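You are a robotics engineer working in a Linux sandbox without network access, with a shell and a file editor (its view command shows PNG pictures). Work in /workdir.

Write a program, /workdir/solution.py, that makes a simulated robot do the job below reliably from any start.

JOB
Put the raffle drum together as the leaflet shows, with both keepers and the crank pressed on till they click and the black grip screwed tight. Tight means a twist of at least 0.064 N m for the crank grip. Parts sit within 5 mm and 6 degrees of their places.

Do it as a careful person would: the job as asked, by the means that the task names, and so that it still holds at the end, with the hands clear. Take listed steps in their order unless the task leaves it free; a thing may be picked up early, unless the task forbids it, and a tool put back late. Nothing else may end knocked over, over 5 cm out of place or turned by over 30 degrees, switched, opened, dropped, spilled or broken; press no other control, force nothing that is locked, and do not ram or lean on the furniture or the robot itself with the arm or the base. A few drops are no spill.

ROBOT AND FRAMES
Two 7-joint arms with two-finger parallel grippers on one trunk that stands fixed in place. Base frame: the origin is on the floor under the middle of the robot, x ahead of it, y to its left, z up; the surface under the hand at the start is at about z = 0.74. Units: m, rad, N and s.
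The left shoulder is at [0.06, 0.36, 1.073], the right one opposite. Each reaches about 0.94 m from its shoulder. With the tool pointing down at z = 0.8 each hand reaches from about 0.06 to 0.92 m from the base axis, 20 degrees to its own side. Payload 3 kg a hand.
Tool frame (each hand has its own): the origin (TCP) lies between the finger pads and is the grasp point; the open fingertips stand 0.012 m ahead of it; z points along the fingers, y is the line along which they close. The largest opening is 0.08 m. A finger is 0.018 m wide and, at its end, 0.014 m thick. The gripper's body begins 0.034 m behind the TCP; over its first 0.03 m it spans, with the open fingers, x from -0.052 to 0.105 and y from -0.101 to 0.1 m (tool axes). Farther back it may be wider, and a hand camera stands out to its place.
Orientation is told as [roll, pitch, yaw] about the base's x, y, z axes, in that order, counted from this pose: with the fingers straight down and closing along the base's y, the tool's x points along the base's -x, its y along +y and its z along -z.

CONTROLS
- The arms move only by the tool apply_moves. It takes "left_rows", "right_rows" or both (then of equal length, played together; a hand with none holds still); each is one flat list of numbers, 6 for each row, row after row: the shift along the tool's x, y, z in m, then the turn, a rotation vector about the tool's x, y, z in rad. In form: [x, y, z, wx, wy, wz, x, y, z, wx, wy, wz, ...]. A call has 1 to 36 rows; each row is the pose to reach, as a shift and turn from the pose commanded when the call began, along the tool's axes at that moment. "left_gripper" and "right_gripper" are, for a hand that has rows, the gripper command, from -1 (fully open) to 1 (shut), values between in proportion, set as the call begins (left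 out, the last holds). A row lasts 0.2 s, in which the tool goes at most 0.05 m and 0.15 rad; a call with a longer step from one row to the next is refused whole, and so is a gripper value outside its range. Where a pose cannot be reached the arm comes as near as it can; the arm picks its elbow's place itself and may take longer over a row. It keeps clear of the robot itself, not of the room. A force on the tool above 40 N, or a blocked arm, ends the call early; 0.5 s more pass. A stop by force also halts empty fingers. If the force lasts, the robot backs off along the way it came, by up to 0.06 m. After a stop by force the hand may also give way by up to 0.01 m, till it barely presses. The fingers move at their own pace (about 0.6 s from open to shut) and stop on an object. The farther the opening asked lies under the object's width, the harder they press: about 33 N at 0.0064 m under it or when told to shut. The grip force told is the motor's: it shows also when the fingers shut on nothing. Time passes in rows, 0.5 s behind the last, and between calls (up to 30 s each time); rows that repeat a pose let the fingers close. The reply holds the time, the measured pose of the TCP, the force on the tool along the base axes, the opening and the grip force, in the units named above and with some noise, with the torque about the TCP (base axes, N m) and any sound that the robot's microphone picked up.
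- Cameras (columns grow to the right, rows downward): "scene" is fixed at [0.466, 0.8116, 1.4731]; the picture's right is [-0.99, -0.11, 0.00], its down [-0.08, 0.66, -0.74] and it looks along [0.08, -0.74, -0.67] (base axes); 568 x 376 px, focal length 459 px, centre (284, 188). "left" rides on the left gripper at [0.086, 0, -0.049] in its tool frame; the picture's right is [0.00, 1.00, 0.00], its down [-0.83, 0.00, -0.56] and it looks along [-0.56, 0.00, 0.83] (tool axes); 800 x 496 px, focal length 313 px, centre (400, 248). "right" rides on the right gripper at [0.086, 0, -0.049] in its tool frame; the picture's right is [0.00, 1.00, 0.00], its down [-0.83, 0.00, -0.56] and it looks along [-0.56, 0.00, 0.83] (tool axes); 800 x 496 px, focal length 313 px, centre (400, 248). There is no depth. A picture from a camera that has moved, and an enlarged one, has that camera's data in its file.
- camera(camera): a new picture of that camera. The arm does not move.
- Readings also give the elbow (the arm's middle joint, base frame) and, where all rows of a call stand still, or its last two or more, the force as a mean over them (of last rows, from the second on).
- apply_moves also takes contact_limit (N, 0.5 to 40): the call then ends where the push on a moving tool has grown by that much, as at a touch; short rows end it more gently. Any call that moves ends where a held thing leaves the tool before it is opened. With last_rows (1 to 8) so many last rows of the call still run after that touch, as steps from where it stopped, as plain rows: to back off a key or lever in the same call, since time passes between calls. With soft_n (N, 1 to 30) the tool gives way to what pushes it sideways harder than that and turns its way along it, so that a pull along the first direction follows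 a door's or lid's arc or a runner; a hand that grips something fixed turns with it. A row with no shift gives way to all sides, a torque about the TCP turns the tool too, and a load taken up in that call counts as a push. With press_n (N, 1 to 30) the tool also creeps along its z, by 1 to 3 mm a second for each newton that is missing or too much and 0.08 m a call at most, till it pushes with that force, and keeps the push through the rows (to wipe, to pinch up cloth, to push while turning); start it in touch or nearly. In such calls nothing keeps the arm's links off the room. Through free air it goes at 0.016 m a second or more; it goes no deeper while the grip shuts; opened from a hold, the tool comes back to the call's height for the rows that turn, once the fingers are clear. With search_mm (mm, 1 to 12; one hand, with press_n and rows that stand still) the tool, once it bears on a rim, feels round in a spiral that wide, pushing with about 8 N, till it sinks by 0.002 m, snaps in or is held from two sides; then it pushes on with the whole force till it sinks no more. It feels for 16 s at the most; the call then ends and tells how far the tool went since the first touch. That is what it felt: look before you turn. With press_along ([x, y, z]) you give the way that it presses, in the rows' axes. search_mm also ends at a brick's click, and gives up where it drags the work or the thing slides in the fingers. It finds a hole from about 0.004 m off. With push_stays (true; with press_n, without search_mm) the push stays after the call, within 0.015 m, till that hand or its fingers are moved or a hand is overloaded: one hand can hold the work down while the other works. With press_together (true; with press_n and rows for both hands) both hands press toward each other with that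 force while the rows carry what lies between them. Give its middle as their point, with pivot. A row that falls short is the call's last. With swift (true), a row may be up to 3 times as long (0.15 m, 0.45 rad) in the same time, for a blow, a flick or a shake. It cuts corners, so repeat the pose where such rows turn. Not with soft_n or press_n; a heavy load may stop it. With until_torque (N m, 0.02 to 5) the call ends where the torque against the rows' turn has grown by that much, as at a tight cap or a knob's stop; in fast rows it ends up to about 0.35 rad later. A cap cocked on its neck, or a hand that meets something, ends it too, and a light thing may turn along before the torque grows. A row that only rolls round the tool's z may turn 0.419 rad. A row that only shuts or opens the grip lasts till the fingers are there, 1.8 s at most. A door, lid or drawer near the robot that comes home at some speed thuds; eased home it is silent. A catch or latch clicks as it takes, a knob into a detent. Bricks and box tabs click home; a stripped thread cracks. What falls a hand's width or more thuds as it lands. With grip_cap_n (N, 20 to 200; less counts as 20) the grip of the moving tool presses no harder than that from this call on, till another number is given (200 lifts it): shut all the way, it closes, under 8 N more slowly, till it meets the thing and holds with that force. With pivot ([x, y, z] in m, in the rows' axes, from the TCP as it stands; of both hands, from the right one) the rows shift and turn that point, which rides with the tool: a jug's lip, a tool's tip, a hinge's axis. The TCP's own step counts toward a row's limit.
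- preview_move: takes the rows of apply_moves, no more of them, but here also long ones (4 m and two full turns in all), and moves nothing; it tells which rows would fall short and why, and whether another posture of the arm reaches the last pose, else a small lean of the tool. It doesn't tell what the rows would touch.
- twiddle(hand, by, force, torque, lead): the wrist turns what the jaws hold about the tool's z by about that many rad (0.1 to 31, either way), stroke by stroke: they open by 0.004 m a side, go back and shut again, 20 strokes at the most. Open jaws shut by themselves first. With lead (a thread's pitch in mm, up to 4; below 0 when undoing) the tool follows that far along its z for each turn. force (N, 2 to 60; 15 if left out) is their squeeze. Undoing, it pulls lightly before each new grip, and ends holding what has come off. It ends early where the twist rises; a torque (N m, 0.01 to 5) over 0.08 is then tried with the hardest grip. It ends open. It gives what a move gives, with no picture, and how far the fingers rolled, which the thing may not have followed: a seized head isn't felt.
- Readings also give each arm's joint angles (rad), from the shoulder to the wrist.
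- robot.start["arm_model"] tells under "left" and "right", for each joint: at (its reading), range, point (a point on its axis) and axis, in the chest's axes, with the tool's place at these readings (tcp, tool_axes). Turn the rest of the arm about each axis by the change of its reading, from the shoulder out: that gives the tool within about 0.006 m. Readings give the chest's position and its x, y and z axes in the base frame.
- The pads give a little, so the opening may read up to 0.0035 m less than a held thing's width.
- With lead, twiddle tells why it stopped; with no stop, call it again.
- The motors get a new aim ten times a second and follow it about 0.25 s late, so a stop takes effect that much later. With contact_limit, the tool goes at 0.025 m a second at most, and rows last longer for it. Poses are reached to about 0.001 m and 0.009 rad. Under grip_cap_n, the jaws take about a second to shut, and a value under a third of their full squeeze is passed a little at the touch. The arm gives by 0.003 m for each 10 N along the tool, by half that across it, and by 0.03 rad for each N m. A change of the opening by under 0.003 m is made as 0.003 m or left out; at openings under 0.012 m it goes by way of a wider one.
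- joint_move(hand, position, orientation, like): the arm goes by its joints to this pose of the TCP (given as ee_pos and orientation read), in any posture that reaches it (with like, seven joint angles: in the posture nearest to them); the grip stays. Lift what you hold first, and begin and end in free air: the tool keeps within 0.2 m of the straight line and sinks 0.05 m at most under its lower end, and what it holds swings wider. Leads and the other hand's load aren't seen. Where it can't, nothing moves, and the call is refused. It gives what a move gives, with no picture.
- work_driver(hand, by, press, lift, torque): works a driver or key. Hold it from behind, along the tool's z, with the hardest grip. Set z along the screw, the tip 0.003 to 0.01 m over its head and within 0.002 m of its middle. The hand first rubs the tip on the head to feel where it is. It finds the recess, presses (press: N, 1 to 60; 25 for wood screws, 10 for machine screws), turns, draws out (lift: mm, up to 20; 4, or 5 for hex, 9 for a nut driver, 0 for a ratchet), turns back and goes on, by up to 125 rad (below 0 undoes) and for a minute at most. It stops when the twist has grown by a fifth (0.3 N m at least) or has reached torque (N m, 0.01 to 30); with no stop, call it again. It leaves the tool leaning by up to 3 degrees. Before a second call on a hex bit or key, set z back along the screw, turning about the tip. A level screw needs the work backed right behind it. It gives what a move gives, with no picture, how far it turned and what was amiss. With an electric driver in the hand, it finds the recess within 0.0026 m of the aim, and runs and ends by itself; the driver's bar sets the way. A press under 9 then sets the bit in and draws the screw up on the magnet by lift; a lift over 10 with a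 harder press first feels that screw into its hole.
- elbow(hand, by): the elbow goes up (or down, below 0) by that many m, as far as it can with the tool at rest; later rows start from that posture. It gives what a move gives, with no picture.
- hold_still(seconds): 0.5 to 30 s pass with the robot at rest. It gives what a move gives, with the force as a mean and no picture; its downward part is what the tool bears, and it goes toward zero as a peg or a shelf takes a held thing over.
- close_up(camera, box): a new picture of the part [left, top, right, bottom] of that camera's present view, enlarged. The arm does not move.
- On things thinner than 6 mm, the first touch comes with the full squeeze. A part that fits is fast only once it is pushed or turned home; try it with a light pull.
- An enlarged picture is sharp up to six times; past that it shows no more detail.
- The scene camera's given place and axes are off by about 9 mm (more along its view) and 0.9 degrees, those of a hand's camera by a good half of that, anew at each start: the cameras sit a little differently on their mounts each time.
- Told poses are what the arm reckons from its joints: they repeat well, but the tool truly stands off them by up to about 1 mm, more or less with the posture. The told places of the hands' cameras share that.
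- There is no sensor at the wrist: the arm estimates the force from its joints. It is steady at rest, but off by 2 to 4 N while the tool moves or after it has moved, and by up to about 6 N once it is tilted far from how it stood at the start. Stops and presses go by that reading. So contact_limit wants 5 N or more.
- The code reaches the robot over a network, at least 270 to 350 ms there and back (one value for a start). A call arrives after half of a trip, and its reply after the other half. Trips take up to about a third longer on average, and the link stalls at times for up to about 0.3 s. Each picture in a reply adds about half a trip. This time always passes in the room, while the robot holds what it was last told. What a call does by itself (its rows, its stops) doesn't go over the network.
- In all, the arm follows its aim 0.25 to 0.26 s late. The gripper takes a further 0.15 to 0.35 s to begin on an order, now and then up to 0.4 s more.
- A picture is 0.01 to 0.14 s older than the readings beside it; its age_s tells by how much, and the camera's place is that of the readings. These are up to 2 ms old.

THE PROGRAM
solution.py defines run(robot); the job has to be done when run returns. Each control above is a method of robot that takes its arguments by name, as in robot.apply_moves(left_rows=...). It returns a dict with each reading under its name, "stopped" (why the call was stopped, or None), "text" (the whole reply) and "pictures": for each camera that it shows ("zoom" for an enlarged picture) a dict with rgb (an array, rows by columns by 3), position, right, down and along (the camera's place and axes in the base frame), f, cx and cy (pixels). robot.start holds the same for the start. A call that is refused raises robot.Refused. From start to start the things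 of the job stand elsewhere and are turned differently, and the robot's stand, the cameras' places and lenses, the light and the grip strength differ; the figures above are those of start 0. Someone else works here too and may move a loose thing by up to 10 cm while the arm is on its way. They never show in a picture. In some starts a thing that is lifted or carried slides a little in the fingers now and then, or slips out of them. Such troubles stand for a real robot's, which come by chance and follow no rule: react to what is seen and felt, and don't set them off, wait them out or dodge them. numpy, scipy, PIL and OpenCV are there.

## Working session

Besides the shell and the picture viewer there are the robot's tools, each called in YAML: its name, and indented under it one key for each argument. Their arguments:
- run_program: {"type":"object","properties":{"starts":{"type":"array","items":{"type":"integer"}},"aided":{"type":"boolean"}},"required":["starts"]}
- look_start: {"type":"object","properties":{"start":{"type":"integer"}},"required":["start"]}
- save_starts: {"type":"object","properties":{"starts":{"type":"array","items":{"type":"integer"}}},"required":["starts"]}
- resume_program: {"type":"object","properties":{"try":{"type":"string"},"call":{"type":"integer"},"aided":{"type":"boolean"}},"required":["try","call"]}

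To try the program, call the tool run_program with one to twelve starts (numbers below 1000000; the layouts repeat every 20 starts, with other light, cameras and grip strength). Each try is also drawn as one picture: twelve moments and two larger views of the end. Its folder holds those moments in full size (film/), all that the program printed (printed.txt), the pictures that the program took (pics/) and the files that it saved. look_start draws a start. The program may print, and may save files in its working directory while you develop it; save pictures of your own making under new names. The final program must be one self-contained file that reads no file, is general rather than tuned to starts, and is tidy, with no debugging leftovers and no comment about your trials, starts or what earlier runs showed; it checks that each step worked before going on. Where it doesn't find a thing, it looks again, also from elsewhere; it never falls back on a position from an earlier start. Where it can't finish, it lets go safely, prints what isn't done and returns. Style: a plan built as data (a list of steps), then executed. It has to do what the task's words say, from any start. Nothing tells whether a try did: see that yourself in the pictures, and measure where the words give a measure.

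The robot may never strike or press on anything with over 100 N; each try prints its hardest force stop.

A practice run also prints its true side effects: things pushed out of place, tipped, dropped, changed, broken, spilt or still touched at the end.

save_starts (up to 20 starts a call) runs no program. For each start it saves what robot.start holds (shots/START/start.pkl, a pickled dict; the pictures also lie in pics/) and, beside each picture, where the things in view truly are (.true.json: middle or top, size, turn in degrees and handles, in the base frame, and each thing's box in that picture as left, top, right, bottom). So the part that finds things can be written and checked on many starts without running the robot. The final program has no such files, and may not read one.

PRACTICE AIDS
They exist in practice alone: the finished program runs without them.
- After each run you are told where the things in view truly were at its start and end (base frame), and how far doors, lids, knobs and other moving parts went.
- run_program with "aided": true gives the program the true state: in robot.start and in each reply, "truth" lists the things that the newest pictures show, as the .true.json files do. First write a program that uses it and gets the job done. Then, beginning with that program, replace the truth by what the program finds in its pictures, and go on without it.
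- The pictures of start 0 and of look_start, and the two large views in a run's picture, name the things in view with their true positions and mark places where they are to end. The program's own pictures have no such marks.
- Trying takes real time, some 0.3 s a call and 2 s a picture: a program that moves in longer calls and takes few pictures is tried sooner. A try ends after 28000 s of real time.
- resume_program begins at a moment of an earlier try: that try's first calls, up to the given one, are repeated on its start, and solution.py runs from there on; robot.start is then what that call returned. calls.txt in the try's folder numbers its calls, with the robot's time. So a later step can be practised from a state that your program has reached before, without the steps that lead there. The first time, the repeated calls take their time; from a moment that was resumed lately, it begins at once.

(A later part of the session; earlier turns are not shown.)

run_program:
  starts: [320,321,322,323,324,325,326,327,328,329,330,331]
  aided: false

```text
start 320: the program ran to its end; ended at 1016 s after 483 calls; force stops 0; side effects: none; picture: runs/042_start320/film.png
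truly, at the start (base frame, m): raffle base middle [0.691, 0.147, 0.753], turned -84.0 degrees; forked post middle [0.702, -0.063, 0.746], turned -2.0 degrees; forked post middle [0.704, -0.14, 0.746], turned 4.0 degrees; ticket drum middle [0.76, 0.396, 0.795], turned -171.0 degrees; raffle sign middle [0.552, 0.244, 0.768], turned -79.0 degrees; brass keeper middle [0.488, 0.117, 0.748], turned -15.0 degrees; brass keeper middle [0.49, 0.349, 0.748], turned 9.0 degrees; drum crank middle [0.539, 0.004, 0.75], turned 87.0 degrees; crank grip middle [0.487, 0.04, 0.752], turned 25.0 degrees; sign rest middle [0.552, 0.244, 0.747], turned -79.0 degrees; number card middle [0.506, 0.601, 0.754], turned -92.0 degrees; leaflet middle [0.951, 0.041, 0.873], turned -103.0 degrees; number card middle [0.588, 0.601, 0.754], turned -89.0 degrees
truly, at the end (base frame, m): raffle base middle [0.692, 0.147, 0.753], turned -84.0 degrees; forked post middle [0.692, 0.24, 0.819], turned 96.0 degrees; forked post middle [0.712, 0.056, 0.818], turned 96.0 degrees; ticket drum middle [0.703, 0.141, 0.866], turned 11.0 degrees; raffle sign middle [0.634, 0.141, 0.78], turned -84.0 degrees; brass keeper middle [0.692, 0.24, 0.887], turned 96.0 degrees; brass keeper middle [0.712, 0.056, 0.887], turned -84.0 degrees; drum crank middle [0.714, 0.037, 0.839], turned 11.0 degrees; crank grip middle [0.717, 0.018, 0.811], turned 6.0 degrees; number card middle [0.506, 0.601, 0.754], turned -92.0 degrees; number card middle [0.506, 0.669, 0.754], turned -90.0 degrees; number card middle [0.588, 0.601, 0.754], turned -89.0 degrees
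Setback while trying to stand both posts in the base: the fingers met something on the way to the post.
The raffle drum is put together.

start 321: the program ran to its end; ended at 1640 s after 725 calls; force stops 0; side effects: none; picture: runs/042_start321/film.png
truly, at the start (base frame, m): raffle base middle [0.518, 0.022, 0.753], turned -90.0 degrees; forked post middle [0.576, -0.153, 0.746], turned 2.0 degrees; forked post middle [0.675, -0.262, 0.746], turned 6.0 degrees; ticket drum middle [0.546, 0.296, 0.795], turned 177.0 degrees; raffle sign middle [0.364, -0.052, 0.768], turned -78.0 degrees; brass keeper middle [0.388, 0.351, 0.748], turned -74.0 degrees; brass keeper middle [0.405, 0.166, 0.748], turned 127.0 degrees; drum crank middle [0.371, 0.095, 0.75], turned 144.0 degrees; crank grip middle [0.534, -0.241, 0.752], turned -127.0 degrees; leaflet middle [0.841, 0.03, 0.873], turned -94.0 degrees; sign rest middle [0.364, -0.052, 0.747], turned -78.0 degrees
truly, at the end (base frame, m): raffle base middle [0.519, 0.022, 0.753], turned -90.0 degrees; forked post middle [0.528, -0.07, 0.818], turned -90.0 degrees; forked post middle [0.529, 0.114, 0.818], turned -90.0 degrees; ticket drum middle [0.529, 0.014, 0.866], turned 162.0 degrees; raffle sign middle [0.461, 0.022, 0.78], turned -90.0 degrees; brass keeper middle [0.529, 0.114, 0.887], turned 89.0 degrees; brass keeper middle [0.528, -0.07, 0.887], turned -90.0 degrees; drum crank middle [0.529, -0.091, 0.839], turned 4.0 degrees; crank grip middle [0.529, -0.11, 0.811], turned 0.0 degrees; number card middle [0.406, 0.501, 0.754], turned -92.0 degrees; number card middle [0.406, 0.569, 0.754], turned -90.0 degrees; number card middle [0.488, 0.501, 0.754], turned -89.0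 degrees; number card middle [0.488, 0.569, 0.754], turned -88.0 degrees; card rest middle [0.529, 0.535, 0.746], turned -90.0 degrees; heading card middle [0.595, 0.535, 0.754], turned -89.0 degrees
Setback while trying to check the drum with the hands clear: the post sits askew.
Setback while trying to check the drum with the hands clear: the post sits askew.
Setback while trying to check the drum with the hands clear: the post sits askew.
Setback while trying to check the drum with the hands clear: the post sits askew.
Setback while trying to check the drum with the hands clear: the post sits askew.
Setback while trying to check the drum with the hands clear: the post sits askew.
Setback while trying to check the drum with the hands clear: the post sits askew.
The raffle drum is put together.

start 322: the program ran to its end; ended at 1394 s after 675 calls; force stops 0; side effects: none; picture: runs/042_start322/film.png
truly, at the start (base frame, m): raffle base middle [0.66, 0.047, 0.753], turned 82.0 degrees; forked post middle [0.749, -0.143, 0.746], turned 11.0 degrees; forked post middle [0.708, -0.24, 0.746], turned 7.0 degrees; ticket drum middle [0.679, 0.278, 0.795], turned 177.0 degrees; raffle sign middle [0.51, 0.015, 0.768], turned -105.0 degrees; brass keeper middle [0.442, 0.177, 0.748], turned 73.0 degrees; brass keeper middle [0.586, 0.387, 0.748], turned -153.0 degrees; drum crank middle [0.599, -0.149, 0.75], turned -48.0 degrees; crank grip middle [0.457, -0.115, 0.752], turned 16.0 degrees; number card middle [0.506, 0.501, 0.754], turned -92.0 degrees; number card middle [0.588, 0.501, 0.754], turned -89.0 degrees; sign rest middle [0.51, 0.015, 0.747], turned -105.0 degrees; number card middle [0.506, 0.569, 0.754], turned -90.0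 degrees; card rest middle [0.629, 0.535, 0.746], turned -90.0 degrees; number card middle [0.588, 0.569, 0.754], turned -88.0 degrees
truly, at the end (base frame, m): raffle base middle [0.66, 0.047, 0.753], turned 82.0 degrees; forked post middle [0.663, 0.14, 0.818], turned 82.0 degrees; forked post middle [0.638, -0.043, 0.818], turned 82.0 degrees; ticket drum middle [0.651, 0.056, 0.866], turned 174.0 degrees; raffle sign middle [0.717, 0.039, 0.78], turned -98.0 degrees; brass keeper middle [0.663, 0.14, 0.887], turned 82.0 degrees; brass keeper middle [0.638, -0.043, 0.887], turned -98.0 degrees; drum crank middle [0.665, 0.161, 0.839], turned -14.0 degrees; crank grip middle [0.668, 0.18, 0.811], turned 172.0 degrees; number card middle [0.506, 0.501, 0.754], turned -92.0 degrees; number card middle [0.506, 0.569, 0.754], turned -90.0 degrees; number card middle [0.588, 0.501, 0.754], turned -89.0 degrees; number card middle [0.588, 0.569, 0.754], turned -88.0 degrees
Setback while trying to stand both posts in the base: the post slipped out of the fingers.
Setback while trying to press the crank on till it clicks: the crank slipped out of the fingers.
Setback while trying to press the crank on till it clicks: the crank slipped out of the fingers.
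Setback while trying to press the crank on till it clicks: found no way to move the crank.
Setback while trying to press the crank on till it clicks: the crank was held amiss and has been put down.
The raffle drum is put together.

start 323: the program ran to its end; ended at 1157 s after 547 calls; force stops 0; side effects: none; picture: runs/042_start323/film.png
truly, at the start (base frame, m): raffle base middle [0.544, 0.048, 0.753], turned -108.0 degrees; forked post middle [0.599, -0.152, 0.746], turned -11.0 degrees; forked post middle [0.559, -0.256, 0.746], turned 8.0 degrees; ticket drum middle [0.502, 0.292, 0.795], turned 174.0 degrees; raffle sign middle [0.32, 0.041, 0.768], turned -92.0 degrees; brass keeper middle [0.397, 0.425, 0.748], turned 1.0 degrees; brass keeper middle [0.329, 0.166, 0.748], turned 5.0 degrees; drum crank middle [0.464, -0.181, 0.75], turned -178.0 degrees; crank grip middle [0.372, -0.207, 0.752], turned -166.0 degrees; leaflet middle [0.778, 0.143, 0.873], turned -90.0 degrees; heading card middle [0.545, 0.535, 0.754], turned -89.0 degrees; number card middle [0.438, 0.501, 0.754], turned -89.0 degrees; card rest middle [0.479, 0.535, 0.746], turned -90.0 degrees
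truly, at the end (base frame, m): raffle base middle [0.544, 0.048, 0.753], turned -108.0 degrees; forked post middle [0.582, 0.133, 0.819], turned 72.0 degrees; forked post middle [0.526, -0.043, 0.818], turned 72.0 degrees; ticket drum middle [0.552, 0.039, 0.866], turned 156.0 degrees; raffle sign middle [0.489, 0.066, 0.78], turned -107.0 degrees; brass keeper middle [0.526, -0.043, 0.887], turned 72.0 degrees; brass keeper middle [0.583, 0.134, 0.887], turned -107.0 degrees; drum crank middle [0.52, -0.061, 0.839], turned 150.0 degrees; crank grip middle [0.514, -0.08, 0.811], turned -18.0 degrees; number card middle [0.356, 0.501, 0.754], turned -92.0 degrees; number card middle [0.356, 0.569, 0.754], turned -90.0 degrees; number card middle [0.438, 0.501, 0.754], turned -89.0 degrees; number card middle [0.438, 0.569, 0.754], turned -88.0 degrees; card rest middle [0.479, 0.535, 0.746], turned -90.0 degrees; heading card middle [0.545, 0.535, 0.754], turned -89.0 degrees
Setback while trying to stand both posts in the base: the post isn't where it was.
Setback while trying to set the sign in its slot: the sign slipped out of the fingers.
Setback while trying to press both keepers on till they click: the keeper slipped out of the fingers.
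The raffle drum is put together.

start 324: the program ran to its end; ended at 1541 s after 754 calls; force stops 0; side effects: none; picture: runs/042_start324/film.png
truly, at the start (base frame, m): raffle base middle [0.719, 0.033, 0.753], turned -41.0 degrees; forked post middle [0.739, -0.152, 0.746], turned -3.0 degrees; forked post middle [0.753, -0.233, 0.746], turned 7.0 degrees; ticket drum middle [0.731, 0.306, 0.795], turned -150.0 degrees; raffle sign middle [0.524, 0.086, 0.768], turned -118.0 degrees; brass keeper middle [0.51, 0.254, 0.748], turned 131.0 degrees; brass keeper middle [0.533, 0.199, 0.748], turned 59.0 degrees; drum crank middle [0.587, -0.215, 0.75], turned 100.0 degrees; crank grip middle [0.53, -0.171, 0.752], turned -58.0 degrees; sign rest middle [0.524, 0.086, 0.747], turned -118.0 degrees; number card middle [0.638, 0.501, 0.754], turned -89.0 degrees; number card middle [0.556, 0.501, 0.754], turned -92.0 degrees; card rest middle [0.679, 0.535, 0.746], turned -90.0 degrees; heading card middle [0.745, 0.535, 0.754], turned -89.0 degrees; number card middle [0.638, 0.569, 0.754], turned -88.0 degrees; number card middle [0.556, 0.569, 0.754], turned -90.0 degrees
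truly, at the end (base frame, m): raffle base middle [0.694, 0.007, 0.753], turned -75.0 degrees; forked post middle [0.68, 0.099, 0.818], turned -75.0 degrees; forked post middle [0.727, -0.079, 0.818], turned 105.0 degrees; ticket drum middle [0.705, 0.001, 0.866], turned 17.0 degrees; raffle sign middle [0.638, -0.007, 0.78], turned -75.0 degrees; brass keeper middle [0.727, -0.079, 0.887], turned -75.0 degrees; brass keeper middle [0.68, 0.099, 0.887], turned 104.0 degrees; drum crank middle [0.732, -0.1, 0.839], turned 18.0 degrees; crank grip middle [0.737, -0.119, 0.811], turned 15.0 degrees; number card middle [0.556, 0.501, 0.754], turned -92.0 degrees; number card middle [0.556, 0.569, 0.754], turned -90.0 degrees
Setback while trying to press both keepers on till they click: the keeper slipped out of the fingers.
Setback while trying to press the crank on till it clicks: the crank slipped out of the fingers.
The raffle drum is put together.

start 325: the program ran to its end; ended at 1735 s after 846 calls; force stops 0; side effects: none; picture: runs/042_start325/film.png
truly, at the start (base frame, m): raffle base middle [0.58, -0.018, 0.753], turned 3.0 degrees; forked post middle [0.595, -0.195, 0.746], turned 13.0 degrees; forked post middle [0.639, -0.292, 0.746], turned -5.0 degrees; ticket drum middle [0.631, 0.237, 0.795], turned -157.0 degrees; raffle sign middle [0.399, 0.037, 0.768], turned -95.0 degrees; brass keeper middle [0.37, 0.317, 0.748], turned -32.0 degrees; brass keeper middle [0.389, 0.184, 0.748], turned 130.0 degrees; drum crank middle [0.438, -0.164, 0.75], turned 146.0 degrees; crank grip middle [0.453, -0.242, 0.752], turned -156.0 degrees; leaflet middle [0.877, 0.054, 0.873], turned -89.0 degrees; heading card middle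 [0.595, 0.485, 0.754], turned -89.0 degrees; number card middle [0.488, 0.451, 0.754], turned -89.0 degrees; card rest middle [0.529, 0.485, 0.746], turned -90.0 degrees; number card middle [0.406, 0.451, 0.754], turned -92.0 degrees; sign rest middle [0.399, 0.037, 0.747], turned -95.0 degrees
truly, at the end (base frame, m): raffle base middle [0.553, -0.021, 0.753], turned 58.0 degrees; forked post middle [0.496, -0.094, 0.818], turned -122.0 degrees; forked post middle [0.594, 0.062, 0.818], turned -122.0 degrees; ticket drum middle [0.549, -0.01, 0.866], turned -34.0 degrees; raffle sign middle [0.602, -0.053, 0.78], turned 58.0 degrees; brass keeper middle [0.594, 0.062, 0.887], turned 58.0 degrees; brass keeper middle [0.496, -0.094, 0.887], turned -122.0 degrees; drum crank middle [0.605, 0.079, 0.839], turned -33.0 degrees; crank grip middle [0.615, 0.095, 0.811], turned -32.0 degrees; number card middle [0.406, 0.519, 0.754], turned -90.0 degrees; number card middle [0.406, 0.451, 0.754], turned -92.0 degrees; number card middle [0.488, 0.519, 0.754], turned -88.0 degrees; number card middle [0.488, 0.451, 0.754], turned -89.0 degrees; card rest middle [0.529, 0.485, 0.746], turned -90.0 degrees; heading card middle [0.595, 0.485, 0.754], turned -89.0 degrees
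Setback while trying to stand both posts in the base: the right arm was stopped: stopped in row 5 (right hand): the held thing left the tool; the commanded pose is now the measured one.
Setback while trying to find the parts: the post slipped out of the fingers.
Setback while trying to set the sign in its slot: the sign slipped out of the fingers.
Setback while trying to press the crank on till it clicks: the crank slipped out of the fingers.
Setback while trying to start the grip on the crank's stud: the grip slipped out of the fingers.
The raffle drum is put together.

start 326: the program ran to its end; ended at 1468 s after 670 calls; force stops 0; side effects: none; picture: runs/042_start326/film.png
truly, at the start (base frame, m): raffle base middle [0.708, 0.036, 0.753], turned -4.0 degrees; forked post middle [0.68, -0.197, 0.746], turned 0.0 degrees; forked post middle [0.811, -0.298, 0.746], turned -11.0 degrees; ticket drum middle [0.645, 0.242, 0.795], turned -180.0 degrees; raffle sign middle [0.541, -0.063, 0.768], turned -88.0 degrees; brass keeper middle [0.673, 0.371, 0.748], turned -81.0 degrees; brass keeper middle [0.531, 0.1, 0.748], turned -7.0 degrees; drum crank middle [0.54, -0.227, 0.75], turned -115.0 degrees; crank grip middle [0.635, -0.317, 0.752], turned -108.0 degrees; number card middle [0.556, 0.451, 0.754], turned -92.0 degrees; number card middle [0.638, 0.451, 0.754], turned -89.0 degrees; sign rest middle [0.541, -0.063, 0.747], turned -88.0 degrees; card rest middle [0.679, 0.485, 0.746], turned -90.0 degrees; number card middle [0.556, 0.519, 0.754], turned -90.0 degrees; number card middle [0.638, 0.519, 0.754], turned -88.0 degrees; heading card middle [0.745, 0.485, 0.754], turned -89.0 degrees
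truly, at the end (base frame, m): raffle base middle [0.693, 0.053, 0.753], turned -79.0 degrees; forked post middle [0.686, 0.145, 0.818], turned -79.0 degrees; forked post middle [0.72, -0.035, 0.818], turned -79.0 degrees; ticket drum middle [0.705, 0.046, 0.866], turned 13.0 degrees; raffle sign middle [0.636, 0.042, 0.78], turned 101.0 degrees; brass keeper middle [0.72, -0.035, 0.887], turned 101.0 degrees; brass keeper middle [0.686, 0.145, 0.887], turned -79.0 degrees; drum crank middle [0.725, -0.057, 0.839], turned 15.0 degrees; crank grip middle [0.728, -0.076, 0.811], turned 11.0 degrees; number card middle [0.556, 0.519, 0.754], turned -90.0 degrees; number card middle [0.556, 0.451, 0.754], turned -92.0 degrees
Setback while trying to press both keepers on till they click: the left arm was stopped: stopped in row 5 (left hand): the held thing left the tool; the commanded pose is now the measured one.
Setback while trying to find the parts: the keeper slipped out of the fingers.
The raffle drum is put together.

start 327: the program ran to its end; ended at 1131 s after 559 calls; force stops 0; side effects: none; picture: runs/042_start327/film.png
truly, at the start (base frame, m): raffle base middle [0.578, 0.103, 0.753], turned 95.0 degrees; forked post middle [0.483, -0.074, 0.746], turned 3.0 degrees; forked post middle [0.657, -0.178, 0.746], turned 9.0 degrees; ticket drum middle [0.529, 0.368, 0.795], turned -163.0 degrees; raffle sign middle [0.431, 0.132, 0.768], turned -114.0 degrees; brass keeper middle [0.353, 0.136, 0.748], turned 63.0 degrees; brass keeper middle [0.436, 0.244, 0.748], turned 71.0 degrees; drum crank middle [0.343, -0.118, 0.75], turned 114.0 degrees; crank grip middle [0.379, 0.034, 0.752], turned -8.0 degrees; sign rest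 middle [0.431, 0.132, 0.747], turned -114.0 degrees; leaflet middle [0.801, 0.166, 0.873], turned -93.0 degrees
truly, at the end (base frame, m): raffle base middle [0.548, 0.043, 0.753], turned 75.0 degrees; forked post middle [0.514, -0.044, 0.819], turned 75.0 degrees; forked post middle [0.562, 0.134, 0.818], turned 75.0 degrees; ticket drum middle [0.54, 0.052, 0.866], turned -19.0 degrees; raffle sign middle [0.604, 0.028, 0.78], turned -105.0 degrees; brass keeper middle [0.562, 0.134, 0.887], turned 74.0 degrees; brass keeper middle [0.514, -0.045, 0.887], turned 75.0 degrees; drum crank middle [0.568, 0.153, 0.839], turned -19.0 degrees; crank grip middle [0.573, 0.171, 0.811], turned -15.0 degrees; number card middle [0.356, 0.551, 0.754], turned -92.0 degrees; number card middle [0.438, 0.551, 0.754], turned -89.0 degrees; number card middle [0.356, 0.619, 0.754], turned -90.0 degrees; number card middle [0.438, 0.619, 0.754], turned -88.0 degrees; card rest middle [0.479, 0.585, 0.746], turned -90.0 degrees; heading card middle [0.545, 0.585, 0.754], turned -89.0 degrees
Setback while trying to press both keepers on till they click: the left arm refused a move.
Setback while trying to start the grip on the crank's stud: the grip isn't where it was.
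The raffle drum is put together.

start 328: the program ran to its end; ended at 1314 s after 664 calls; force stops 0; side effects: none; picture: runs/042_start328/film.png
truly, at the start (base frame, m): raffle base middle [0.724, 0.052, 0.753], turned -34.0 degrees; forked post middle [0.724, -0.141, 0.746], turned -3.0 degrees; forked post middle [0.739, -0.241, 0.746], turned 1.0 degrees; ticket drum middle [0.721, 0.281, 0.795], turned -176.0 degrees; raffle sign middle [0.52, -0.017, 0.768], turned -97.0 degrees; brass keeper middle [0.556, 0.419, 0.748], turned 43.0 degrees; brass keeper middle [0.514, 0.238, 0.748], turned -107.0 degrees; drum crank middle [0.545, -0.179, 0.75], turned 85.0 degrees; crank grip middle [0.882, -0.293, 0.752], turned 39.0 degrees; sign rest middle [0.52, -0.017, 0.747], turned -97.0 degrees
truly, at the end (base frame, m): raffle base middle [0.7, 0.053, 0.753], turned -75.0 degrees; forked post middle [0.686, 0.145, 0.818], turned -75.0 degrees; forked post middle [0.733, -0.034, 0.818], turned 105.0 degrees; ticket drum middle [0.712, 0.048, 0.866], turned -168.0 degrees; raffle sign middle [0.644, 0.038, 0.78], turned -75.0 degrees; brass keeper middle [0.733, -0.034, 0.887], turned 105.0 degrees; brass keeper middle [0.686, 0.145, 0.887], turned -75.0 degrees; drum crank middle [0.739, -0.054, 0.839], turned 18.0 degrees; crank grip middle [0.744, -0.072, 0.811], turned -165.0 degrees; number card middle [0.556, 0.501, 0.754], turned -92.0 degrees; number card middle [0.556, 0.569, 0.754], turned -90.0 degrees
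Setback while trying to press the crank on till it clicks: the crank slipped out of the fingers.
Setback while trying to start the grip on the crank's stud: the grip slipped out of the fingers.
The raffle drum is put together.

start 329: the program ran to its end; ended at 1072 s after 515 calls; force stops 0; side effects: none; picture: runs/042_start329/film.png
truly, at the start (base frame, m): raffle base middle [0.511, 0.103, 0.753], turned -70.0 degrees; forked post middle [0.56, -0.097, 0.746], turned -11.0 degrees; forked post middle [0.459, -0.2, 0.746], turned -2.0 degrees; ticket drum middle [0.536, 0.34, 0.795], turned 179.0 degrees; raffle sign middle [0.355, 0.107, 0.768], turned -87.0 degrees; brass keeper middle [0.398, 0.385, 0.748], turned -2.0 degrees; brass keeper middle [0.368, 0.249, 0.748], turned 166.0 degrees; drum crank middle [0.337, -0.044, 0.75], turned -179.0 degrees; crank grip middle [0.309, -0.144, 0.752], turned 116.0 degrees; leaflet middle [0.779, 0.015, 0.873], turned -97.0 degrees; sign rest middle [0.355, 0.107, 0.747], turned -87.0 degrees
truly, at the end (base frame, m): raffle base middle [0.499, 0.101, 0.753], turned -83.0 degrees; forked post middle [0.52, 0.011, 0.818], turned -83.0 degrees; forked post middle [0.497, 0.193, 0.818], turned 97.0 degrees; ticket drum middle [0.51, 0.094, 0.866], turned -175.0 degrees; raffle sign middle [0.441, 0.093, 0.78], turned -83.0 degrees; brass keeper middle [0.497, 0.193, 0.887], turned -83.0 degrees; brass keeper middle [0.52, 0.011, 0.887], turned -83.0 degrees; drum crank middle [0.522, -0.01, 0.839], turned -176.0 degrees; crank grip middle [0.525, -0.029, 0.811], turned 7.0 degrees; card rest middle [0.479, 0.585, 0.746], turned -90.0 degrees; heading card middle [0.545, 0.585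, 0.754], turned -89.0 degrees
Setback while trying to stand both posts in the base: the post isn't where it was.
The raffle drum is put together.

start 330: the program ran to its end; ended at 937 s after 443 calls; force stops 0; side effects: none; picture: runs/042_start330/film.png
truly, at the start (base frame, m): raffle base middle [0.625, -0.046, 0.753], turned -82.0 degrees; forked post middle [0.681, -0.247, 0.746], turned -15.0 degrees; forked post middle [0.676, -0.349, 0.746], turned 7.0 degrees; ticket drum middle [0.638, 0.201, 0.795], turned -173.0 degrees; raffle sign middle [0.487, 0.024, 0.768], turned -80.0 degrees; brass keeper middle [0.472, 0.215, 0.748], turned 63.0 degrees; brass keeper middle [0.561, 0.313, 0.748], turned 65.0 degrees; drum crank middle [0.476, -0.273, 0.75], turned 41.0 degrees; crank grip middle [0.487, -0.369, 0.752], turned -103.0 degrees; number card middle [0.538, 0.401, 0.754], turned -89.0 degrees; heading card middle [0.645, 0.435, 0.754], turned -89.0 degrees; card rest middle [0.579, 0.435, 0.746], turned -90.0 degrees; sign rest middle [0.487, 0.024, 0.747], turned -80.0 degrees; number card middle [0.456, 0.401, 0.754], turned -92.0 degrees; number card middle [0.538, 0.469, 0.754], turned -88.0 degrees; number card middle [0.456, 0.469, 0.754], turned -90.0 degrees
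truly, at the end (base frame, m): raffle base middle [0.625, -0.046, 0.753], turned -82.0 degrees; forked post middle [0.623, 0.046, 0.818], turned 98.0 degrees; forked post middle [0.647, -0.136, 0.818], turned 98.0 degrees; ticket drum middle [0.636, -0.052, 0.866], turned -174.0 degrees; raffle sign middle [0.568, -0.054, 0.78], turned -82.0 degrees; brass keeper middle [0.623, 0.047, 0.887], turned 98.0 degrees; brass keeper middle [0.648, -0.136, 0.887], turned 98.0 degrees; drum crank middle [0.65, -0.156, 0.839], turned -175.0 degrees; crank grip middle [0.652, -0.175, 0.811], turned 8.0 degrees; number card middle [0.456, 0.469, 0.754], turned -90.0 degrees; number card middle [0.456, 0.401, 0.754], turned -92.0 degrees; number card middle [0.538, 0.469, 0.754], turned -88.0 degrees; number card middle [0.538, 0.401, 0.754], turned -89.0 degrees; card rest middle [0.579, 0.435, 0.746], turned -90.0 degrees
The raffle drum is put together.

start 331: the program ran to its end; ended at 1184 s after 587 calls; force stops 0; side effects: none; picture: runs/042_start331/film.png
truly, at the start (base frame, m): raffle base middle [0.613, 0.057, 0.753], turned -93.0 degrees; forked post middle [0.662, -0.129, 0.746], turned 9.0 degrees; forked post middle [0.705, -0.263, 0.746], turned -2.0 degrees; ticket drum middle [0.643, 0.301, 0.795], turned -173.0 degrees; raffle sign middle [0.467, 0.104, 0.768], turned -74.0 degrees; brass keeper middle [0.57, 0.418, 0.748], turned 95.0 degrees; brass keeper middle [0.485, 0.203, 0.748], turned -119.0 degrees; drum crank middle [0.767, 0.036, 0.75], turned 57.0 degrees; crank grip middle [0.505, -0.222, 0.752], turned -75.0 degrees; sign rest middle [0.467, 0.104, 0.747], turned -74.0 degrees; number card middle [0.506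, 0.501, 0.754], turned -92.0 degrees; number card middle [0.588, 0.501, 0.754], turned -89.0 degrees
truly, at the end (base frame, m): raffle base middle [0.614, 0.058, 0.753], turned -93.0 degrees; forked post middle [0.629, 0.149, 0.818], turned 87.0 degrees; forked post middle [0.618, -0.035, 0.818], turned 87.0 degrees; ticket drum middle [0.623, 0.05, 0.866], turned 109.0 degrees; raffle sign middle [0.556, 0.061, 0.78], turned -94.0 degrees; brass keeper middle [0.618, -0.035, 0.887], turned 86.0 degrees; brass keeper middle [0.629, 0.149, 0.887], turned -93.0 degrees; drum crank middle [0.617, -0.055, 0.839], turned 173.0 degrees; crank grip middle [0.616, -0.074, 0.811], turned 177.0 degrees; number card middle [0.506, 0.501, 0.754], turned -92.0 degrees; number card middle [0.506, 0.569, 0.754], turned -90.0 degrees; number card middle [0.588, 0.501, 0.754], turned -89.0 degrees; number card middle [0.588, 0.569, 0.754], turned -88.0 degrees
Setback while trying to set the sign in its slot: the sign slipped out of the fingers.
Setback while trying to check the drum with the hands clear: the post sits askew.
Setback while trying to check the drum with the hands clear: the post sits askew.
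The raffle drum is put together.
```

View /workdir/runs/042_start321/film.png

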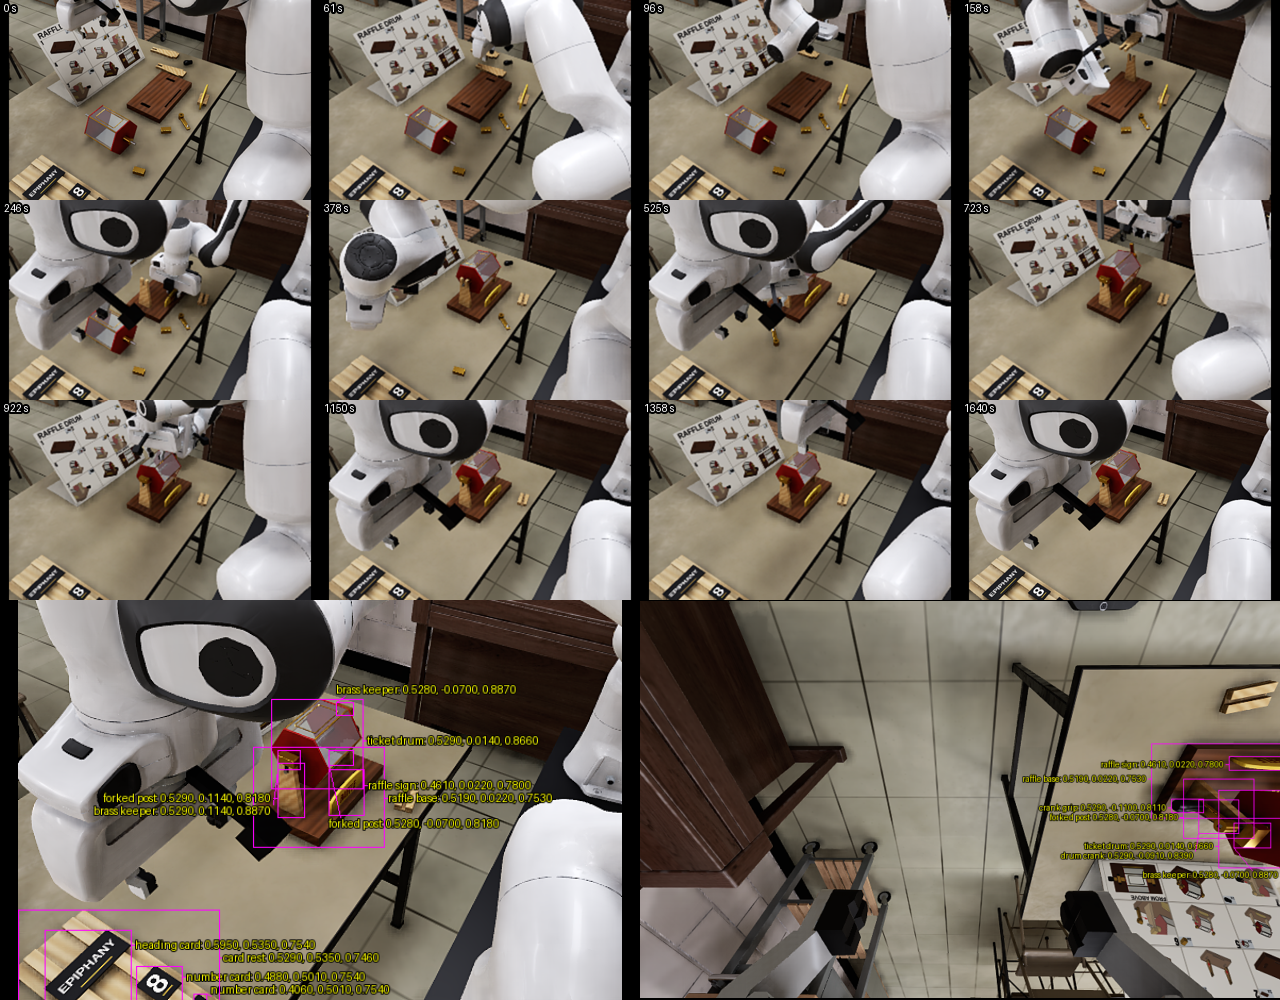

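```bash
cd /workdir; mkdir -p dev/bak42; cp dev/m[0-9]_*.py dev/bak42/; cp solution.py dev/bak42/solution_final.py; ls runs/042_start321; ls runs/042_start321/film runs/042_start321/pics | tail -22 | tr '\n' ' '; grep -i "twiddle" runs/042_start321/calls.txt | cut -c1-330; grep -ic click runs/042_start321/calls.txt
```

```text
calls.txt
film
film.png
pics
printed.txt
solution.py
759_zoom.json 759_zoom.png 762_left.json 762_left.png 763_zoom.json 763_zoom.png 767_right.json 767_right.png 768_zoom.json 768_zoom.png 772_right.json 772_right.png 773_zoom.json 773_zoom.png 777_zoom.json 777_zoom.png 780_zoom.json 780_zoom.png 784_zoom.json 784_zoom.png 787_zoom.json 787_zoom.png 441 921.6 s twiddle
442 934.7 s twiddle
0
```

```bash
cd /workdir; cat dev/m7_sight.py
```

```text
# ---------------------------------------------------------------- keeping track of things

SEEN, SEEN_IN_HAND = 0.5, 0.62
SITE = box((-125, 160), (-75, 75), (0, 200)).corners


def look(bench, arm, points=None, zoom=4):
    """A view from the arm's camera, if points are given an enlarged one of these."""
    view, other = View(arm.picture(points, zoom), arm.fix), bench.other(arm)
    hands = gripper(view.tool, arm.width + 2.6 * MM * bool(arm.load))[1:] + gripper(other.T, other.width)
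    view.scene = {thing: thing.body for thing in bench.placed()} | dict(enumerate(hands))
    return view


def sight(thing, views):
    """Fits a thing to the views: where it should be and, if it isn't plainly there, round about."""
    solid, own, T = thing.kind.solid, [view.onto(thing) for view in views], thing.T

    def settle(start, reach=5 * MM):
        if thing.joint:
            return fit(solid, start, own, thing.joint.play, reach=reach)
        if thing.parent:
            return fit(solid, start, own, (0.5, 0.5, 0.5, 0.7, 0.7, 0.7), thing.parent.T, reach)
        return fit_lying(solid, start, own, reach)

    first, about = [T], [pose((x, y, 0)) @ T for x, y in itertools.product((0, -0.008, 0.008), repeat=2)]
    if thing.joint:
        first = [thing.parent.T @ thing.seat]
    if thing.joint is FORKS:
        first = [first[0] @ spin(X, twist(inv(first[0]) @ T)[3] + a * DEG) for a in (0, -10, 10, -22, 22)]
    if thing.joint is SQUARE:
        about += [T @ spin(Z, a * DEG) for a in (-10, 10, -20, 20)]
    if thing.kind is BASES:
        about += [T @ seat @ spin(Z, way * a * DEG) @ inv(seat)
                  for seat in MORTISE.seats for way in (-1, 1) for a in range(4, 33, 4)]
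    return best_fit(map(settle, first), map(settle, [T]), (settle(start, 10 * MM) for start in about))


def locate(thing, views):
    """Corrects the place of a thing and of what it is mounted on; tells whether it is there."""
    if thing.joint:
        locate(thing.parent, views)
    found = sight(thing, views)
    if seen(found):
        thing.T = found.T
    return seen(found)


def seen(found):
    return found.score > SEEN and found.share > 0.12


def in_sight(thing, view):
    return Matches(view.onto(thing), *thing.body, 1).share > 0.2


def aim_at_guide(joint, host, seat, views):
    """Corrects the host's place by the very hole or pin that the part has to meet."""
    slack = (1, 1, 0.01, 0.01, 0.01, 1 if joint is SLOT else 0.01)
    found = fit(joint.guide, host.T @ seat, [view.onto(host) for view in views], slack, reach=2 * MM)
    if found.score > 0.65:
        host.T = found.T @ inv(seat)


def sight_load(part, view):
    """Fits a part to a view from the hand that holds it; it may have slid, swung or rolled in the fingers."""
    solid, axis, own, tool = part.kind.solid, part.kind.axis, [view.onto(part)], view.tool
    slack, rolls = ((3, 1, 3, 0.5, 6, 3), [pose()]) if axis is None else (
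        (3, 1, 3, 8, 8, 8), [spin(axis, roll * DEG) for roll in (0, -16, 16)])
    held = fit(solid, tool @ part.place, own, (1, 1, 0.03, 0.3, 0.1, 2), tool, 2.5 * MM)
    if held.score > 0.7 and abs((inv(tool) @ held.T @ inv(part.place))[0, 3]) < 0.5 * MM:
        return held

    def slid(shifts, tilts):
        for (x, z), tilt, roll in itertools.product(shifts, tilts, rolls):
            start = tool @ pose((x * MM, 0, z * MM), Y * tilt * DEG) @ part.place @ roll
            yield fit(solid, start, own, slack, tool, 5 * MM)

    return best_fit([fit(solid, held.T, own, slack, tool, 1.5 * MM), *slid([(0, 0)], [0])],
                    slid([(0, 0), (0, 6), (-5, 0), (5, 0)], (0, -8, 8, -20, 20)),
                    slid(itertools.product((-12, 12, -20, 20, -28, 28), (-3, 4)), (0, -12, 12)),
                    slid([(0, 0), (0, 6)], [*range(-90, -29, 10), *range(30, 91, 10)]))


def find_roll(bench, views):
    """Decides which of the mounted drum's six sides is up: by the crank once that is on, else by the hatch."""
    drum, crank, grip = map(bench.the, (DRUMS, CRANKS, GRIPS))
    ways = [drum.T @ spin(X, k * 60 * DEG) for k in range(6)]
    if crank.joint:
        views = [view.onto(crank, grip) for view in views]
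        marks = [evidence(CRANK, fit(CRANK, T @ crank.seat, views, SQUARE.play).T, views) for T in ways]
    else:
        marks = [evidence(HATCH, T, [view.onto(drum) for view in views]) for T in ways]
    if max(marks) > max(marks[0], 0) + 25:
        drum.T = ways[np.argmax(marks)]


def on_a_seat(bench, kind, views):
    """A list with the pose of a part of that kind that has dropped onto one of its free seats, if there is one."""
    joint = JOINT_OF.get(kind)
    seats = bench.free_seats(joint) if joint and views else []
    fits = sorted(fit(kind.solid, host.T @ seat @ pose(height * MM * Z), views, (1, 1, 4, 3, 3, 3), reach=5 * MM)
                  for host, seat in seats if host.joint or host.kind is BASES for height in range(0, joint.depth, 5))
    return [found.T for found in fits[-1:] if found.score > 0.7 and found.share > 0.3]


def stage(bench, views):
    """Brings the views' scenes up to date."""
    for view in views:
        view.scene |= {thing: thing.body for thing in bench.placed() if thing.parent not in bench.arms}


def find_fixtures(bench, views):
    """Finds the leaflet and the base, where they were or else anywhere on the table; tells whether it did."""
    leaflet, base, found = bench.the(LEAFLETS), bench.the(BASES), False
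    for thing in (leaflet, base):
        found = thing.place is not None and locate(thing, views)
        if not found:
            taken = [leaflet.body] if thing is base and leaflet.place is not None else []
            guesses, found = search(thing.kind, [view.onto(thing, *bench.mounted()) for view in views], taken)
            thing.place = guesses[0] if found else thing.place
        stage(bench, views)
    return found and leaflet.place is not None


def take_stock(bench, views, site_views):
    """Checks that the parts are where they were and searches for those that aren't.

    Returns the parts that need a closer look, each with its likeliest poses, if any."""
    sign, rest = bench.the(SIGNS), bench.the(RESTS)
    missing, doubtful = [], []
    stage(bench, site_views)
    for thing in bench.things:
        if thing.parent not in bench.arms and (thing.kind.grasps or thing is rest and sign.joint):
            found = thing.place is not None and sight(thing, site_views if thing.joint else views)
            if found and seen(found):
                thing.T = found.T
            elif not found or found.share > 0.3:
                missing.append(thing)
            if thing.joint is FORKS:
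                find_roll(bench, site_views)
    views, site_views = ([view.onto(*missing) for view in some] for some in (views, site_views))
    for thing in missing:
        if thing is not rest and not thing.joint:
            thing.lay(None)
    for thing in missing:
        taken = [other.body for other in bench.placed() if other not in (thing, rest)]
        guesses, sure = on_a_seat(bench, thing.kind, site_views), True
        if not guesses:
            guesses, sure = search(thing.kind, [view.onto(*bench.stands()) for view in views], taken, bench.top)
            sure = thing is rest or sure and not bench.top
        if not sure:
            below = [] if thing.last_seen is None else [on_the_table(thing.kind.solid, thing.last_seen)]
            doubtful.append((thing, guesses + below))
        if guesses and not thing.joint:
            thing.place = guesses[0]
            if thing is sign and rest.place is None:
                rest.place = thing.place @ inv(SIGNS.rests[0])
            stage(bench, views)
    return doubtful
```

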